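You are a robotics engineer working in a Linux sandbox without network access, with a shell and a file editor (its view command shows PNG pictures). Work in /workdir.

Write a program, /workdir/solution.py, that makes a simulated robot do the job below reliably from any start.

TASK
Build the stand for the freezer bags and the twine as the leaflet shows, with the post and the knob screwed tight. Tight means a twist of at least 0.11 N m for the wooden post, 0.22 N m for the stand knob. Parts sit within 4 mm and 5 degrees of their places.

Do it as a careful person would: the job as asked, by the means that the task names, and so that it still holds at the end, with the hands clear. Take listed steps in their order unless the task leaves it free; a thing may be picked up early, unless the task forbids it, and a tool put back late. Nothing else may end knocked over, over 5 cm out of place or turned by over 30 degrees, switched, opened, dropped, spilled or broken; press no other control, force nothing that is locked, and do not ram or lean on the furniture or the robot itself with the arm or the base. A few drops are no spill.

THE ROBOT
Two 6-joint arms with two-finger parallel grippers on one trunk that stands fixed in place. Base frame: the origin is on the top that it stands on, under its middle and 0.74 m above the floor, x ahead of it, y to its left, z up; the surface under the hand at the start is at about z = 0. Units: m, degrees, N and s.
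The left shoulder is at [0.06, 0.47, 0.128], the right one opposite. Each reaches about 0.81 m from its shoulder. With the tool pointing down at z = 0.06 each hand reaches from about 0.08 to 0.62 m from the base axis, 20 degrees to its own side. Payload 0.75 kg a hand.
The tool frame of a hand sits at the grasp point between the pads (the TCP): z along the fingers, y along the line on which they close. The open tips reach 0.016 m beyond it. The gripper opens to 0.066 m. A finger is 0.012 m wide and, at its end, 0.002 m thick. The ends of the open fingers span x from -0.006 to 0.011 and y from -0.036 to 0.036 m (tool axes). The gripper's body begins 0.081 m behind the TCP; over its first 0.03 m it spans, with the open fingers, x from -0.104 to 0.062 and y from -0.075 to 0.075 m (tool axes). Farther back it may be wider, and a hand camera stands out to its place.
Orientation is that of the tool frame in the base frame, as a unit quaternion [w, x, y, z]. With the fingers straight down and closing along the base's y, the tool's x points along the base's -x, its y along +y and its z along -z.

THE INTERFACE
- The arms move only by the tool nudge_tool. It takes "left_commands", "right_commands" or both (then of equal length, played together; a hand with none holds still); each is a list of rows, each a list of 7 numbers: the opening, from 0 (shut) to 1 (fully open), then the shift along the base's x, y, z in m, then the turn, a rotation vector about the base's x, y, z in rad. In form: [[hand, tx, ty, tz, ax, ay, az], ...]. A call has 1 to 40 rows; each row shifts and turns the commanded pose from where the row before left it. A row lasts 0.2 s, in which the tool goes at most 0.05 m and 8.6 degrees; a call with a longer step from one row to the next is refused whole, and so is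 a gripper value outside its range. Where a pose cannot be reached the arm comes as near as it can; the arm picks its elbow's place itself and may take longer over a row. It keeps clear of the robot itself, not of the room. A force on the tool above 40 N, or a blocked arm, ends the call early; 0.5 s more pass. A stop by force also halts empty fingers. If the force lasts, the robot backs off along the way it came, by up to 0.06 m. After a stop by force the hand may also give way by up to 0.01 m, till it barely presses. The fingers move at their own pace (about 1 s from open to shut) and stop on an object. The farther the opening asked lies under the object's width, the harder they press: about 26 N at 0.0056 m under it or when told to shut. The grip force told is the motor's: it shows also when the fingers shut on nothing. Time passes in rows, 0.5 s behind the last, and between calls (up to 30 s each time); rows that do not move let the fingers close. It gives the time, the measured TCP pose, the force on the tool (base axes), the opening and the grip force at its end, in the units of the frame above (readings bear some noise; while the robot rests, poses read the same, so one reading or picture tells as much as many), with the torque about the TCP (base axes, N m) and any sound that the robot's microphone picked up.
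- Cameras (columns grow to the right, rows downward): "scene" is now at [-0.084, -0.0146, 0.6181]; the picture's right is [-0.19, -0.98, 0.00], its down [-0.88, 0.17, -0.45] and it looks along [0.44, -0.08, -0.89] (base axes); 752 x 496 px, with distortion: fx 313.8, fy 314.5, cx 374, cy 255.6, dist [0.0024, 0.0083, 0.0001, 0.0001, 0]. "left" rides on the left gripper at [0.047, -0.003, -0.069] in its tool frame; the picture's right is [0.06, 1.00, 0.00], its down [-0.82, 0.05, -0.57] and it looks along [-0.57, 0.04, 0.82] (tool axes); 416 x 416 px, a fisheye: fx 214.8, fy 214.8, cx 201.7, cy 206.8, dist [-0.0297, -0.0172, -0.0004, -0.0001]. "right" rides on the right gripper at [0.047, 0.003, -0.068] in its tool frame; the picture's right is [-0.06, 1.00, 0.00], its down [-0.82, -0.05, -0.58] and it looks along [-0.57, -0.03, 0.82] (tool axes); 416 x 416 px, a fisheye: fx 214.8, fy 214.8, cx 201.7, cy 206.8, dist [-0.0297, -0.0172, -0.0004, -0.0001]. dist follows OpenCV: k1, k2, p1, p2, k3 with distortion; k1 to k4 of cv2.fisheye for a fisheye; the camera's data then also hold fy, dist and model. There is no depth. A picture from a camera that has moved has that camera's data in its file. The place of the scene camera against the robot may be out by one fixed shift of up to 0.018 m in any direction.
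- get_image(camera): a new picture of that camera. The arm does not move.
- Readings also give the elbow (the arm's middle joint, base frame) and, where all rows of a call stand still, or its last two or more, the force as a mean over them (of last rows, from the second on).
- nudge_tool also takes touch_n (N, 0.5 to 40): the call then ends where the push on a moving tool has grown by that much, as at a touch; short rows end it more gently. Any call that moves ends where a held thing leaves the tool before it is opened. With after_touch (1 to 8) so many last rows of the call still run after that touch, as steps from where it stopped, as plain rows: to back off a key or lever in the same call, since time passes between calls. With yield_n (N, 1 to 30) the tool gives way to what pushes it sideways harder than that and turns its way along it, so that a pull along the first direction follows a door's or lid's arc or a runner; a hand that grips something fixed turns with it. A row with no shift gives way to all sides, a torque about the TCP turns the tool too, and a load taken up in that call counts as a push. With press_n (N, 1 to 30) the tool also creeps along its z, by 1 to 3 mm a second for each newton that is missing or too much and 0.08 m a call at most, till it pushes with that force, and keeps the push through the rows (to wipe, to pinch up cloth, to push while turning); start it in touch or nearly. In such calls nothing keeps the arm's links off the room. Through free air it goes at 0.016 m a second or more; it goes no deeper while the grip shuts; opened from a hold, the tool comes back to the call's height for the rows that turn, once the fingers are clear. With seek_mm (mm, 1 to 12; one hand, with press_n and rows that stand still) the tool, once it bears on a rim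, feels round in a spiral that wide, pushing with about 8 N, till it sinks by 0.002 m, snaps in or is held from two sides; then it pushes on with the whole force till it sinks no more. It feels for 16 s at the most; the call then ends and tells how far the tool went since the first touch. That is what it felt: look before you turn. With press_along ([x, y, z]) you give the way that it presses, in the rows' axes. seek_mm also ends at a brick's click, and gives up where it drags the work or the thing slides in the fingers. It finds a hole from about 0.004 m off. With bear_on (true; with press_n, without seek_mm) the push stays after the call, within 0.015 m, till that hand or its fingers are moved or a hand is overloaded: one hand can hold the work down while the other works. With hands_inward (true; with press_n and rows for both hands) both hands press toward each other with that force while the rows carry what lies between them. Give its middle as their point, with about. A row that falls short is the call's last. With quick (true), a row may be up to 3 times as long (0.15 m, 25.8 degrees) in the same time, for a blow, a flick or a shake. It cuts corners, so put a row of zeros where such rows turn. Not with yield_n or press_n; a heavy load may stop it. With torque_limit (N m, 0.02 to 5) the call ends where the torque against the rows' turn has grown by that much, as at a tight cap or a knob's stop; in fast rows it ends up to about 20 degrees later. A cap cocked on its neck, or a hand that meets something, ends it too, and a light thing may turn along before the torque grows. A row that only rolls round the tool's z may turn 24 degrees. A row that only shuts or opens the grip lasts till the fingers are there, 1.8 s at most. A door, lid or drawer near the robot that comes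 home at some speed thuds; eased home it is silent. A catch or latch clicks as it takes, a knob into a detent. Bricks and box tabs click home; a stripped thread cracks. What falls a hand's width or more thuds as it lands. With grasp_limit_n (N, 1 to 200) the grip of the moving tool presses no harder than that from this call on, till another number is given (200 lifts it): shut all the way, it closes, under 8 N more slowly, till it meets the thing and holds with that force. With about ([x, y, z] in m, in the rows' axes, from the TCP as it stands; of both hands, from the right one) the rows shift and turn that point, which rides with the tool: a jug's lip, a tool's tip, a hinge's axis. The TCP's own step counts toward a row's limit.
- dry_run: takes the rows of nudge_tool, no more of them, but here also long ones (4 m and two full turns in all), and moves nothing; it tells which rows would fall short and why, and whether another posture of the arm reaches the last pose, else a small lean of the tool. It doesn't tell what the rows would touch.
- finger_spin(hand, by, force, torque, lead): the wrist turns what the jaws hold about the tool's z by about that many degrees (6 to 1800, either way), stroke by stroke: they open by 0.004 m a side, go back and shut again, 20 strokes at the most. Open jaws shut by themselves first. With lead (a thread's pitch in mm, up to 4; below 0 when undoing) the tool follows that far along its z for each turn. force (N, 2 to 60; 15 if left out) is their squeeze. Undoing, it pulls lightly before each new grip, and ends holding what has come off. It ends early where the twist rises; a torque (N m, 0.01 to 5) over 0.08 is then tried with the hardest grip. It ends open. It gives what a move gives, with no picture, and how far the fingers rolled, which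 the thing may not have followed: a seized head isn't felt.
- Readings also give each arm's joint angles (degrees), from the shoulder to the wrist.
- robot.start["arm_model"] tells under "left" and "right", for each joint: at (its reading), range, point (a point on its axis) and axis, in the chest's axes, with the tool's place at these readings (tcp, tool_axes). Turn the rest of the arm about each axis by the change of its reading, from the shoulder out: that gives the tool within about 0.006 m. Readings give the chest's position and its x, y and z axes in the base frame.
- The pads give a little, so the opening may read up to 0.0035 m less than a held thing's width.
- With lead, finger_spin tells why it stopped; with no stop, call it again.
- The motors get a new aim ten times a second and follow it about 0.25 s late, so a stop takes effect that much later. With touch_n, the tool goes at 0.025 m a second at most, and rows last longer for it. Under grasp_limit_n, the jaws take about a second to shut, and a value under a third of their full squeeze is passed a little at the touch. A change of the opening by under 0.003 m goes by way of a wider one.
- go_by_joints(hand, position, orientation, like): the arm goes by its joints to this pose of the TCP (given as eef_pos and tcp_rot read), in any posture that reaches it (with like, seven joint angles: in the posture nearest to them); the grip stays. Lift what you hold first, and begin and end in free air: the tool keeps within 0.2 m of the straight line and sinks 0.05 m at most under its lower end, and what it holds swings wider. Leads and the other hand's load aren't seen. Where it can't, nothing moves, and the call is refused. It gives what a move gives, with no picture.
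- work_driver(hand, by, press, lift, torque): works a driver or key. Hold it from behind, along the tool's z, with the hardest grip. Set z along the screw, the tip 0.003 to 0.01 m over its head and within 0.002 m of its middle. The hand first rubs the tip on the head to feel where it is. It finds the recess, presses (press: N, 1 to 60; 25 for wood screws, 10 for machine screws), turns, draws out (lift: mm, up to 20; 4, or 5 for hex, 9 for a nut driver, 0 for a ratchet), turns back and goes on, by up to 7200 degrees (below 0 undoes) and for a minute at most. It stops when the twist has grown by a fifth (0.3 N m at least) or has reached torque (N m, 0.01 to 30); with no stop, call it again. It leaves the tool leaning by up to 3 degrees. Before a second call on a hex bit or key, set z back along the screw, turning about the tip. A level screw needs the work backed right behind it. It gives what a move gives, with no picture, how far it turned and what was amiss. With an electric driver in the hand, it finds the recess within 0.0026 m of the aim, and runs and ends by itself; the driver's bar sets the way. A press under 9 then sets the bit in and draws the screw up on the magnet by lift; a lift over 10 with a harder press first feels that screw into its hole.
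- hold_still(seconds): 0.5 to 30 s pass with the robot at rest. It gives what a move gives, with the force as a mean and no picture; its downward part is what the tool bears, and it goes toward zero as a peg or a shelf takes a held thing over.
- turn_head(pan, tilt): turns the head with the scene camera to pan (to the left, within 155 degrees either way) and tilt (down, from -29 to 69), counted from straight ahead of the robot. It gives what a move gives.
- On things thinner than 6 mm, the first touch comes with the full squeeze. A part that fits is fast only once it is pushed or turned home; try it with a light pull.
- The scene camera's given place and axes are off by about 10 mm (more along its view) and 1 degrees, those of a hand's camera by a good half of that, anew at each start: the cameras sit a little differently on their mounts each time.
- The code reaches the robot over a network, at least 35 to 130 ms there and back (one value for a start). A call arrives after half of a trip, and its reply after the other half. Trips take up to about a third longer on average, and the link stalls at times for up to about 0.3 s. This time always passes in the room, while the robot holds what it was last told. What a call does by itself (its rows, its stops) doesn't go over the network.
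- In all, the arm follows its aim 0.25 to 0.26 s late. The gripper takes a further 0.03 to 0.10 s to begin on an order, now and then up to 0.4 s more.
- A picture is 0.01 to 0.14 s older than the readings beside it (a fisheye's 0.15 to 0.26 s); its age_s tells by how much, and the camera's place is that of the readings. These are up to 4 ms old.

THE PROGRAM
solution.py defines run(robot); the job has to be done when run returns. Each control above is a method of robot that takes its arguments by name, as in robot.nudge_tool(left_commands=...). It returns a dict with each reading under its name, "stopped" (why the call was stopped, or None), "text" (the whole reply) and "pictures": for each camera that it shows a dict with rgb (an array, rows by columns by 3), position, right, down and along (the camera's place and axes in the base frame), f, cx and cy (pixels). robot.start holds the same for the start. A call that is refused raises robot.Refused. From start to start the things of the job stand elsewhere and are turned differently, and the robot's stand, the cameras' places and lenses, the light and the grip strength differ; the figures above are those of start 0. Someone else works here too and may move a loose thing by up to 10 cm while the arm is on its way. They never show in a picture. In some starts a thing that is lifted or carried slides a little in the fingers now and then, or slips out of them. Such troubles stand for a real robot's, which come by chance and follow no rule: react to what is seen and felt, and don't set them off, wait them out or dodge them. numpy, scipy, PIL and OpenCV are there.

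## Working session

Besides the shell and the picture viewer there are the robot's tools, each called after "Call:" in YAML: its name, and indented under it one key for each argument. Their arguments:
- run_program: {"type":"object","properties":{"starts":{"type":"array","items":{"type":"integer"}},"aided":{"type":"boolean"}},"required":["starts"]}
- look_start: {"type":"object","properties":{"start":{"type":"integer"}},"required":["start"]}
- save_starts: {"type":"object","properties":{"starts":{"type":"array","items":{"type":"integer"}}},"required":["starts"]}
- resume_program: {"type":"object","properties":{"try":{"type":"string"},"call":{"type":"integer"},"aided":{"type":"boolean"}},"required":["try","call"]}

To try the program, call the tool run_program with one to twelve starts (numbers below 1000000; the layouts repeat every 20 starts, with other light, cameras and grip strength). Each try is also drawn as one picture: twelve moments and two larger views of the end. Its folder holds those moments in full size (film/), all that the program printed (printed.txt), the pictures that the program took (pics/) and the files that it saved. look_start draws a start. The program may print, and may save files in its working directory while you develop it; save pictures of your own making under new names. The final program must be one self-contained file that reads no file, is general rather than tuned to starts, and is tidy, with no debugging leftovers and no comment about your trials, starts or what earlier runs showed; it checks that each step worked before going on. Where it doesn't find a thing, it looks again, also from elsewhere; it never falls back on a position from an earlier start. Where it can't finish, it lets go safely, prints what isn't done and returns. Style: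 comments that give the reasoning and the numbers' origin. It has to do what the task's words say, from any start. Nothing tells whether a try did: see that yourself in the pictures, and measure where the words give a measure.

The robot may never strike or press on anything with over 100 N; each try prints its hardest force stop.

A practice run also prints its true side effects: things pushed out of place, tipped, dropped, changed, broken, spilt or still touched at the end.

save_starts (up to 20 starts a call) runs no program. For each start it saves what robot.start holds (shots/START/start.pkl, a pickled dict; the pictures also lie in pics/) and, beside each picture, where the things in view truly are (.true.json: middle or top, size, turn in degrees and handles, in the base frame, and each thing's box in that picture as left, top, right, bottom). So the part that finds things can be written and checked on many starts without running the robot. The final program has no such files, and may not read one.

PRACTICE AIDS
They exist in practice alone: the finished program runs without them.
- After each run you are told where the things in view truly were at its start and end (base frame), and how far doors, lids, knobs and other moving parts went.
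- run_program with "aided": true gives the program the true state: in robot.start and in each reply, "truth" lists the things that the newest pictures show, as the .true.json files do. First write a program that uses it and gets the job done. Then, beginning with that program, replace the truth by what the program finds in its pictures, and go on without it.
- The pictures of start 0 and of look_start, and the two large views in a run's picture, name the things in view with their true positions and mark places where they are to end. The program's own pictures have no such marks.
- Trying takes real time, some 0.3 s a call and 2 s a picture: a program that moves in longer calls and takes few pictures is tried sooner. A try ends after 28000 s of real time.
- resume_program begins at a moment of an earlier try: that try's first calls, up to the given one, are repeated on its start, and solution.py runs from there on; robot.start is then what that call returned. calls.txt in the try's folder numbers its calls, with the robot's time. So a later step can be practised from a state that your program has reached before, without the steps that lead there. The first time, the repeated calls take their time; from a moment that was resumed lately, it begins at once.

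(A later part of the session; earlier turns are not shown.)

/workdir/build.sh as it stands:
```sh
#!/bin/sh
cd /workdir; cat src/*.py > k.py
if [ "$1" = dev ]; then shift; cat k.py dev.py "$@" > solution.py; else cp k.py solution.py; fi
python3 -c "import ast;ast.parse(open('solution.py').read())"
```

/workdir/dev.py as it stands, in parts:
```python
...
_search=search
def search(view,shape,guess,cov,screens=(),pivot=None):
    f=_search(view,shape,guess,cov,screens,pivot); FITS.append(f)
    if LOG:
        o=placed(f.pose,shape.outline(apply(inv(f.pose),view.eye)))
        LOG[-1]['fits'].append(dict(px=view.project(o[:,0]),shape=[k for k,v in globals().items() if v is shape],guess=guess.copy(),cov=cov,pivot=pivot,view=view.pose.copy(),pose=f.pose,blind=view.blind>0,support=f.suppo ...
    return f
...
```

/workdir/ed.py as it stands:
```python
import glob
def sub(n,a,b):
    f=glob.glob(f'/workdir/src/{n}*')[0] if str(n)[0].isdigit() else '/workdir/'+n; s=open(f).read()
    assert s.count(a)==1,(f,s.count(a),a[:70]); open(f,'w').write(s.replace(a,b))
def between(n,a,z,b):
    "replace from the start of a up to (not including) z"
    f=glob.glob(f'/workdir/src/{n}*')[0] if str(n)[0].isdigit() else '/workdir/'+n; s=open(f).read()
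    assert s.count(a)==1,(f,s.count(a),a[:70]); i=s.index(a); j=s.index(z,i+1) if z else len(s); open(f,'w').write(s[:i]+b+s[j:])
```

Call:
run_program:
  starts: [217,219,220,221,222,223,224,225,226,227]
  aided: true

```text
start 217: the program ran to its end; ended at 126 s after 80 calls; force stops 0; side effects: bs post is still touched; picture: runs/047_start217/film.png
truly, at the start (base frame, m): marble base middle [0.286, 0.041, 0.02], turned 27.0 degrees; pointed rod middle [0.35, 0.365, 0.093], turned -85.0 degrees; pointed rod middle [0.354, 0.311, 0.093], turned -85.0 degrees; freezer bag roll middle [0.376, -0.376, 0.065], turned 72.0 degrees; twine spool middle [0.16, -0.127, 0.05], turned 14.0 degrees; wooden yoke middle [0.273, -0.207, 0.021], turned -87.0 degrees; wooden post middle [0.36, 0.251, 0.085], turned 95.0 degrees; stand knob middle [0.178, 0.22, 0.012], turned 106.0 degrees; refill tray middle [0.323, -0.204, 0.01], turned -87.0 degrees; bag stand leaflet middle [0.566, 0.102, 0.133], turned -97.0 degrees; post tray middle [0.315, 0.303, 0.017], turned -85.0 degrees
truly, at the end (base frame, m): marble base middle [0.286, 0.041, 0.02], turned 27.0 degrees; pointed rod middle [0.35, 0.365, 0.093], turned -85.0 degrees; pointed rod middle [0.354, 0.311, 0.093], turned -85.0 degrees; freezer bag roll middle [0.376, -0.376, 0.065], turned 72.0 degrees; twine spool middle [0.16, -0.127, 0.05], turned 14.0 degrees; wooden yoke middle [0.273, -0.207, 0.021], turned -87.0 degrees; wooden post middle [0.36, 0.252, 0.135], turned 89.0 degrees; stand knob middle [0.178, 0.22, 0.012], turned 106.0 degrees; post tray middle [0.315, 0.303, 0.017], turned -85.0 degrees; bag stand leaflet middle [0.566, 0.102, 0.133], turned -97.0 degrees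; refill tray middle [0.323, -0.204, 0.01], turned -87.0 degrees; blue dish cloth middle [0.24, -0.698, 0.019], its own corners [[0.335, -0.759, 0.004], [0.288, -0.667, 0.002], [0.203, -0.607, 0.001], [0.198, -0.808, 0.002]], 26% lying open
[80] CRASH

start 219: the program ran to its end; ended at 124 s after 81 calls; force stops 0; side effects: bs post is still touched; picture: runs/047_start219/film.png
truly, at the start (base frame, m): marble base middle [0.218, -0.001, 0.02], turned -159.0 degrees; pointed rod middle [0.302, 0.285, 0.093], turned -77.0 degrees; pointed rod middle [0.314, 0.232, 0.093], turned -77.0 degrees; freezer bag roll middle [0.276, -0.155, 0.065], turned 59.0 degrees; twine spool middle [0.127, -0.188, 0.05], turned -3.0 degrees; wooden yoke middle [0.212, -0.307, 0.021], turned -93.0 degrees; wooden post middle [0.327, 0.174, 0.085], turned 103.0 degrees; stand knob middle [0.284, 0.394, 0.012], turned 89.0 degrees; bag stand leaflet middle [0.505, -0.02, 0.133], turned -91.0 degrees; post tray middle [0.276, 0.22, 0.017], turned -77.0 degrees; refill tray middle [0.261, -0.31, 0.01], turned -93.0 degrees
truly, at the end (base frame, m): marble base middle [0.218, -0.001, 0.02], turned -159.0 degrees; pointed rod middle [0.302, 0.285, 0.093], turned -77.0 degrees; pointed rod middle [0.314, 0.232, 0.093], turned -77.0 degrees; freezer bag roll middle [0.276, -0.155, 0.065], turned 59.0 degrees; twine spool middle [0.127, -0.188, 0.05], turned -3.0 degrees; wooden yoke middle [0.212, -0.307, 0.021], turned -93.0 degrees; wooden post middle [0.329, 0.174, 0.147], turned 103.0 degrees; stand knob middle [0.284, 0.394, 0.012], turned 89.0 degrees; post tray middle [0.276, 0.22, 0.017], turned -77.0 degrees; bag stand leaflet middle [0.505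, -0.02, 0.133], turned -91.0 degrees; refill tray middle [0.261, -0.31, 0.01], turned -93.0 degrees; blue dish cloth middle [0.19, -0.748, 0.019], its own corners [[0.285, -0.809, 0.004], [0.238, -0.716, 0.002], [0.153, -0.657, 0.001], [0.149, -0.858, 0.002]], 26% lying open
[81] CRASH

start 220: the program ran to its end; ended at 121 s after 79 calls; force stops 0; side effects: bs post is still touched; picture: runs/047_start220/film.png
truly, at the start (base frame, m): marble base middle [0.208, -0.012, 0.02], turned -177.0 degrees; pointed rod middle [0.341, 0.272, 0.093], turned -80.0 degrees; pointed rod middle [0.351, 0.219, 0.093], turned -80.0 degrees; freezer bag roll middle [0.209, -0.163, 0.065], turned -21.0 degrees; twine spool middle [0.383, -0.13, 0.05], turned -17.0 degrees; wooden yoke middle [0.272, -0.363, 0.021], turned -96.0 degrees; wooden post middle [0.362, 0.16, 0.085], turned 100.0 degrees; stand knob middle [0.438, -0.03, 0.012], turned 102.0 degrees; post tray middle [0.312, 0.208, 0.017], turned -80.0 degrees; bag stand leaflet middle [0.591, -0.084, 0.133], turned -91.0 degrees; refill tray middle [0.322, -0.368, 0.01], turned -96.0 degrees
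truly, at the end (base frame, m): marble base middle [0.208, -0.012, 0.02], turned -177.0 degrees; pointed rod middle [0.341, 0.272, 0.093], turned -80.0 degrees; pointed rod middle [0.351, 0.219, 0.093], turned -80.0 degrees; freezer bag roll middle [0.209, -0.163, 0.065], turned -21.0 degrees; twine spool middle [0.383, -0.13, 0.05], turned -17.0 degrees; wooden yoke middle [0.272, -0.363, 0.021], turned -96.0 degrees; wooden post middle [0.362, 0.159, 0.147], turned 100.0 degrees; stand knob middle [0.438, -0.03, 0.012], turned 102.0 degrees; post tray middle [0.312, 0.208, 0.017], turned -80.0 degrees; refill tray middle [0.322, -0.368, 0.01], turned -96.0 degrees; bag stand leaflet middle [0.591, -0.084, 0.133], turned -91.0 degrees
[79] CRASH

start 221: the program ran to its end; ended at 174 s after 123 calls; force stops 0; side effects: bs post is still touched; picture: runs/047_start221/film.png
truly, at the start (base frame, m): marble base middle [0.386, -0.028, 0.02], turned -138.0 degrees; pointed rod middle [0.395, 0.341, 0.093], turned -78.0 degrees; pointed rod middle [0.406, 0.288, 0.093], turned -78.0 degrees; freezer bag roll middle [0.423, -0.258, 0.069], turned -129.0 degrees; twine spool middle [0.22, -0.242, 0.05], turned 8.0 degrees; wooden yoke middle [0.337, -0.272, 0.021], turned -89.0 degrees; wooden post middle [0.418, 0.229, 0.085], turned 102.0 degrees; stand knob middle [0.216, 0.055, 0.012], turned -177.0 degrees; post tray middle [0.367, 0.276, 0.017], turned -78.0 degrees; refill tray middle [0.387, -0.271, 0.01], turned -89.0 degrees; bag stand leaflet middle [0.628, 0.029, 0.133], turned -89.0 degrees
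truly, at the end (base frame, m): marble base middle [0.283, -0.029, 0.02], turned -147.0 degrees; pointed rod middle [0.395, 0.341, 0.093], turned -78.0 degrees; pointed rod middle [0.406, 0.288, 0.093], turned -78.0 degrees; freezer bag roll middle [0.423, -0.258, 0.069], turned -129.0 degrees; twine spool middle [0.22, -0.242, 0.05], turned 8.0 degrees; wooden yoke middle [0.337, -0.272, 0.021], turned -89.0 degrees; wooden post middle [0.417, 0.227, 0.147], turned 102.0 degrees; stand knob middle [0.216, 0.055, 0.012], turned -177.0 degrees; post tray middle [0.367, 0.276, 0.017], turned -78.0 degrees; bag stand leaflet middle [0.628, 0.029, 0.133], turned -89.0 degrees; refill tray middle [0.387, -0.271, 0.01], turned -89.0 degrees; blue dish cloth middle [0.29, -0.748, 0.019], its own corners [[0.385, -0.808, 0.004], [0.338, -0.716, 0.002], [0.253, -0.657, 0.001], [0.249, -0.858, 0.002]], 26% lying open
[123] CRASH

start 222: the program ran to its end; ended at 121 s after 80 calls; force stops 0; side effects: bs post is still touched; picture: runs/047_start222/film.png
truly, at the start (base frame, m): marble base middle [0.189, -0.057, 0.02], turned 39.0 degrees; pointed rod middle [0.461, 0.344, 0.093], turned -99.0 degrees; pointed rod middle [0.453, 0.29, 0.093], turned -99.0 degrees; freezer bag roll middle [0.509, -0.337, 0.065], turned -100.0 degrees; twine spool middle [0.457, -0.165, 0.05], turned -24.0 degrees; wooden yoke middle [0.305, -0.295, 0.021], turned -90.0 degrees; wooden post middle [0.443, 0.231, 0.085], turned 81.0 degrees; stand knob middle [0.477, 0.087, 0.012], turned -170.0 degrees; post tray middle [0.413, 0.293, 0.017], turned -99.0 degrees; refill tray middle [0.355, -0.295, 0.01], turned -90.0 degrees; bag stand leaflet middle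 [0.644, 0.006, 0.133], turned -88.0 degrees
truly, at the end (base frame, m): marble base middle [0.189, -0.057, 0.02], turned 39.0 degrees; pointed rod middle [0.461, 0.344, 0.093], turned -99.0 degrees; pointed rod middle [0.453, 0.29, 0.093], turned -99.0 degrees; freezer bag roll middle [0.509, -0.337, 0.065], turned -100.0 degrees; twine spool middle [0.457, -0.165, 0.05], turned -24.0 degrees; wooden yoke middle [0.305, -0.295, 0.021], turned -90.0 degrees; wooden post middle [0.443, 0.231, 0.146], turned 81.0 degrees; stand knob middle [0.477, 0.087, 0.012], turned -170.0 degrees; post tray middle [0.413, 0.293, 0.017], turned -99.0 degrees; bag stand leaflet middle [0.644, 0.006, 0.133], turned -88.0 degrees; refill tray middle [0.355, -0.295, 0.01], turned -90.0 degrees; blue dish cloth middle [0.29, -0.748, 0.019], its own corners [[0.385, -0.808, 0.004], [0.338, -0.716, 0.002], [0.253, -0.657, 0.001], [0.249, -0.858, 0.002]], 26% lying open
[80] CRASH

start 223: the program ran to its end; ended at 120 s after 78 calls; force stops 0; side effects: bs post is still touched; picture: runs/047_start223/film.png
truly, at the start (base frame, m): marble base middle [0.267, 0.013, 0.02], turned -67.0 degrees; pointed rod middle [0.338, 0.4, 0.093], turned -76.0 degrees; pointed rod middle [0.351, 0.347, 0.093], turned -76.0 degrees; freezer bag roll middle [0.418, -0.075, 0.065], turned -156.0 degrees; twine spool middle [0.109, -0.29, 0.05], turned -11.0 degrees; wooden yoke middle [0.284, -0.284, 0.021], turned -93.0 degrees; wooden post middle [0.366, 0.289, 0.085], turned 104.0 degrees; stand knob middle [0.425, 0.105, 0.012], turned 61.0 degrees; bag stand leaflet middle [0.575, 0.018, 0.133], turned -89.0 degrees; post tray middle [0.314, 0.334, 0.017],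 turned -76.0 degrees; refill tray middle [0.334, -0.286, 0.01], turned -93.0 degrees
truly, at the end (base frame, m): marble base middle [0.267, 0.013, 0.02], turned -67.0 degrees; pointed rod middle [0.338, 0.4, 0.093], turned -76.0 degrees; pointed rod middle [0.351, 0.347, 0.093], turned -76.0 degrees; freezer bag roll middle [0.418, -0.075, 0.065], turned -156.0 degrees; twine spool middle [0.109, -0.29, 0.05], turned -11.0 degrees; wooden yoke middle [0.284, -0.284, 0.021], turned -93.0 degrees; wooden post middle [0.366, 0.289, 0.146], turned 104.0 degrees; stand knob middle [0.425, 0.105, 0.012], turned 61.0 degrees; post tray middle [0.314, 0.334, 0.017], turned -76.0 degrees; refill tray middle [0.334, -0.286, 0.01], turned -93.0 degrees; bag stand leaflet middle [0.575, 0.018, 0.133], turned -89.0 degrees; blue dish cloth middle [0.24, -0.698, 0.019], its own corners [[0.335, -0.759, 0.004], [0.288, -0.666, 0.002], [0.203, -0.607, 0.001], [0.199, -0.808, 0.002]], 26% lying open
[78] CRASH

start 224: the program ran to its end; ended at 176 s after 120 calls; force stops 0; side effects: bs post is still touched; picture: runs/047_start224/film.png
truly, at the start (base frame, m): marble base middle [0.297, -0.087, 0.02], turned -92.0 degrees; pointed rod middle [0.335, 0.308, 0.093], turned -80.0 degrees; pointed rod middle [0.345, 0.255, 0.093], turned -80.0 degrees; freezer bag roll middle [0.178, 0.046, 0.065], turned -14.0 degrees; twine spool middle [0.404, -0.219, 0.05], turned -146.0 degrees; wooden yoke middle [0.256, -0.387, 0.021], turned -95.0 degrees; wooden post middle [0.356, 0.196, 0.085], turned 100.0 degrees; stand knob middle [0.44, -0.098, 0.012], turned -145.0 degrees; post tray middle [0.306, 0.244, 0.017], turned -80.0 degrees; bag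 stand leaflet middle [0.591, -0.034, 0.133], turned -92.0 degrees; refill tray middle [0.305, -0.391, 0.01], turned -95.0 degrees
truly, at the end (base frame, m): marble base middle [0.274, -0.04, 0.02], turned -89.0 degrees; pointed rod middle [0.335, 0.308, 0.093], turned -80.0 degrees; pointed rod middle [0.345, 0.255, 0.093], turned -80.0 degrees; freezer bag roll middle [0.178, 0.046, 0.065], turned -14.0 degrees; twine spool middle [0.404, -0.219, 0.05], turned -146.0 degrees; wooden yoke middle [0.256, -0.387, 0.021], turned -95.0 degrees; wooden post middle [0.355, 0.196, 0.146], turned 100.0 degrees; stand knob middle [0.44, -0.098, 0.012], turned -145.0 degrees; post tray middle [0.306, 0.244, 0.017], turned -80.0 degrees; refill tray middle [0.305, -0.391, 0.01], turned -95.0 degrees; bag stand leaflet middle [0.591, -0.034, 0.133], turned -92.0 degrees
[120] CRASH

start 225: the program ran to its end; ended at 122 s after 79 calls; force stops 0; side effects: bs post is still touched; picture: runs/047_start225/film.png
truly, at the start (base frame, m): marble base middle [0.341, -0.044, 0.02], turned -143.0 degrees; pointed rod middle [0.376, 0.25, 0.093], turned -98.0 degrees; pointed rod middle [0.369, 0.197, 0.093], turned -98.0 degrees; freezer bag roll middle [0.184, -0.376, 0.065], turned 141.0 degrees; twine spool middle [0.379, -0.205, 0.05], turned 31.0 degrees; wooden yoke middle [0.285, -0.398, 0.021], turned -81.0 degrees; wooden post middle [0.361, 0.137, 0.085], turned 82.0 degrees; stand knob middle [0.294, 0.136, 0.016], turned 127.0 degrees; post tray middle [0.329, 0.198, 0.017], turned -98.0 degrees; bag stand leaflet middle [0.585, -0.095, 0.133], turned -87.0 degrees; refill tray middle [0.334, -0.39, 0.01], turned -81.0 degrees
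truly, at the end (base frame, m): marble base middle [0.341, -0.044, 0.02], turned -143.0 degrees; pointed rod middle [0.376, 0.25, 0.093], turned -98.0 degrees; pointed rod middle [0.369, 0.197, 0.093], turned -98.0 degrees; freezer bag roll middle [0.184, -0.376, 0.065], turned 141.0 degrees; twine spool middle [0.379, -0.205, 0.05], turned 31.0 degrees; wooden yoke middle [0.285, -0.398, 0.021], turned -81.0 degrees; wooden post middle [0.361, 0.137, 0.146], turned 82.0 degrees; stand knob middle [0.294, 0.136, 0.016], turned 127.0 degrees; post tray middle [0.329, 0.198, 0.017], turned -98.0 degrees; refill tray middle [0.334, -0.39, 0.01], turned -81.0 degrees; bag stand leaflet middle [0.585, -0.095, 0.133], turned -87.0 degrees
[79] CRASH

start 226: the program ran to its end; ended at 123 s after 76 calls; force stops 0; side effects: bs post is still touched; picture: runs/047_start226/film.png
truly, at the start (base frame, m): marble base middle [0.169, 0.029, 0.02], turned 75.0 degrees; pointed rod middle [0.236, 0.328, 0.093], turned -95.0 degrees; pointed rod middle [0.231, 0.274, 0.093], turned -95.0 degrees; freezer bag roll middle [-0.073, -0.171, 0.065], turned -53.0 degrees; twine spool middle [0.237, -0.26, 0.054], turned -8.0 degrees; wooden yoke middle [0.138, -0.236, 0.021], turned -93.0 degrees; wooden post middle [0.225, 0.215, 0.085], turned 85.0 degrees; stand knob middle [0.369, 0.447, 0.012], turned 179.0 degrees; bag stand leaflet middle [0.422, -0.019, 0.133], turned -86.0 degrees; post tray middle [0.191, 0.274, 0.017], turned -95.0 degrees; refill tray middle [0.188, -0.239, 0.01], turned -93.0 degrees
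truly, at the end (base frame, m): marble base middle [0.169, 0.029, 0.02], turned 75.0 degrees; pointed rod middle [0.236, 0.328, 0.093], turned -95.0 degrees; pointed rod middle [0.231, 0.274, 0.093], turned -95.0 degrees; freezer bag roll middle [-0.073, -0.171, 0.065], turned -53.0 degrees; twine spool middle [0.237, -0.26, 0.054], turned -8.0 degrees; wooden yoke middle [0.138, -0.236, 0.021], turned -93.0 degrees; wooden post middle [0.225, 0.212, 0.147], turned 85.0 degrees; stand knob middle [0.369, 0.447, 0.012], turned 179.0 degrees; post tray middle [0.191, 0.274, 0.017], turned -95.0 degrees; bag stand leaflet middle [0.422, -0.019, 0.133], turned -86.0 degrees; refill tray middle [0.188, -0.239, 0.01], turned -93.0 degrees; blue dish cloth middle [0.09, -0.698, 0.019], its own corners [[0.185, -0.759, 0.004], [0.138, -0.667, 0.002], [0.053, -0.607, 0.001], [0.048, -0.808, 0.002]], 26% lying open
[76] CRASH

start 227: the program ran to its end; ended at 124 s after 81 calls; force stops 0; side effects: bs post is still touched; picture: runs/047_start227/film.png
truly, at the start (base frame, m): marble base middle [0.277, 0.049, 0.02], turned -174.0 degrees; pointed rod middle [0.295, 0.313, 0.093], turned -90.0 degrees; pointed rod middle [0.295, 0.259, 0.093], turned -90.0 degrees; freezer bag roll middle [0.234, -0.074, 0.065], turned 22.0 degrees; twine spool middle [0.392, -0.375, 0.05], turned 43.0 degrees; wooden yoke middle [0.198, -0.273, 0.021], turned -91.0 degrees; wooden post middle [0.295, 0.199, 0.085], turned 90.0 degrees; stand knob middle [0.389, 0.364, 0.012], turned -20.0 degrees; bag stand leaflet middle [0.531, -0.101, 0.133], turned -89.0 degrees; post tray middle [0.255, 0.255, 0.017], turned -90.0 degrees; refill tray middle [0.248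, -0.273, 0.01], turned -91.0 degrees
truly, at the end (base frame, m): marble base middle [0.277, 0.049, 0.02], turned -174.0 degrees; pointed rod middle [0.295, 0.313, 0.093], turned -90.0 degrees; pointed rod middle [0.295, 0.259, 0.093], turned -90.0 degrees; freezer bag roll middle [0.234, -0.074, 0.065], turned 22.0 degrees; twine spool middle [0.392, -0.375, 0.05], turned 43.0 degrees; wooden yoke middle [0.198, -0.273, 0.021], turned -91.0 degrees; wooden post middle [0.295, 0.199, 0.145], turned 90.0 degrees; stand knob middle [0.389, 0.364, 0.012], turned -20.0 degrees; post tray middle [0.255, 0.255, 0.017], turned -90.0 degrees; refill tray middle [0.248, -0.273, 0.01], turned -91.0 degrees; bag stand leaflet middle [0.531, -0.101, 0.133], turned -89.0 degrees; blue dish cloth middle [0.19, -0.748, 0.019], its own corners [[0.285, -0.809, 0.004], [0.238, -0.716, 0.002], [0.153, -0.657, 0.001], [0.149, -0.858, 0.002]], 26% lying open
[81] CRASH
```

```bash
cd /workdir; tail -4 runs/047_start217/out.txt; grep -h SLIDE runs/047*/out.txt
```

```text
                   covariance=doubt([slide, 0.0005, slide], [0.01, 15 * slide, 0.01], arm.tool[:3, :3]))
                   ^^^^^^^^^^^^^^^^^^^^^^^^^^^^^^^^^^^^^^^^^^^^^^^^^^^^^^^^^^^^^^^^^^^^^^^^^^^^^^^^^^^^^
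TypeError: search() got an unexpected keyword argument 'covariance'
CRASH
[73]  SLIDE post (1.3 0.2 10.6) tilt 0 0 w 0.0226 rows 1
```

```bash
cd /workdir; python3 - <<'E'
from ed import *
sub('dev.py',"def search(view,shape,guess,cov,screens=(),pivot=None):\n","def search(view,shape,guess,covariance,screens=(),pivot=None):\n    cov=covariance\n")
E
./build.sh dev; rm -rf runs/047_*/log.pkl
```

```text
(no output)
```

Call:
run_program:
  starts: [217]
  aided: true

```text
start 217: the program ran to its end; ended at 1125 s after 917 calls; force stops 0; side effects: none; picture: runs/048_start217/film.png
truly, at the start (base frame, m): marble base middle [0.286, 0.041, 0.02], turned 27.0 degrees; pointed rod middle [0.35, 0.365, 0.093], turned -85.0 degrees; pointed rod middle [0.354, 0.311, 0.093], turned -85.0 degrees; freezer bag roll middle [0.376, -0.376, 0.065], turned 72.0 degrees; twine spool middle [0.16, -0.127, 0.05], turned 14.0 degrees; wooden yoke middle [0.273, -0.207, 0.021], turned -87.0 degrees; wooden post middle [0.36, 0.251, 0.085], turned 95.0 degrees; stand knob middle [0.178, 0.22, 0.012], turned 106.0 degrees; refill tray middle [0.323, -0.204, 0.01], turned -87.0 degrees; bag stand leaflet middle [0.566, 0.102, 0.133], turned -97.0 degrees; post tray middle [0.315, 0.303, 0.017], turned -85.0 degrees
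truly, at the end (base frame, m): marble base middle [0.285, 0.041, 0.02], turned 26.0 degrees; pointed rod middle [0.343, 0.07, 0.095], turned -134.0 degrees; pointed rod middle [0.228, 0.013, 0.095], turned -90.0 degrees; freezer bag roll middle [0.228, 0.012, 0.091], turned -138.0 degrees; twine spool middle [0.344, 0.07, 0.076], turned -3.0 degrees; wooden yoke middle [0.285, 0.042, 0.171], turned 26.0 degrees; wooden post middle [0.285, 0.041, 0.107], turned 76.0 degrees; stand knob middle [0.285, 0.041, 0.188], turned 42.0 degrees; post tray middle [0.315, 0.303, 0.017], turned -85.0 degrees; refill tray middle [0.323, -0.204, 0.01], turned -87.0 degrees; blue dish cloth middle [0.24, -0.698, 0.019], its own corners [[0.335, -0.759, 0.004], [0.288, -0.667, 0.002], [0.203, -0.607, 0.001], [0.198, -0.808, 0.002]], 26% lying open
[917] The stand is built.
```

```bash
cd /workdir && ls runs | tail -15 && wc -l src/* && cat build.sh
```

```text
046_start216
046_start217
046_start218
046_start219
047_start217
047_start219
047_start220
047_start221
047_start222
047_start223
047_start224
047_start225
047_start226
047_start227
048_start217
   146 src/10_geometry.py
   265 src/20_camera.py
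   194 src/30_shapes.py
    66 src/35_hand.py
   285 src/40_find.py
   272 src/50_robot.py
   158 src/60_plan.py
   537 src/70_skills.py
   199 src/80_job.py
  2122 total
#!/bin/sh
cd /workdir; cat src/*.py > k.py
if [ "$1" = dev ]; then shift; cat k.py dev.py "$@" > solution.py; else cp k.py solution.py; fi
python3 -c "import ast;ast.parse(open('solution.py').read())"
```

```bash
cd /workdir && ls runs/048_start217 && cat runs/048_start217/printed.txt | tail -30 && grep -n -i -E "Trying again|SLIDE|Trouble|not done" runs/048_start217/out.txt | head -30
```

```text
calls.txt
film
film.png
lags.pkl
log.pkl
out.txt
pics
printed.txt
solution.py
[917] The stand is built.
178:[455]  SLIDE bag roll (3.1 -0.2 5.4) tilt 0 2 w 0.0459 rows 2
182:[459]  SLIDE bag roll (5.2 4.7 3.5) tilt 2 1 w 0.0459 rows 21
```

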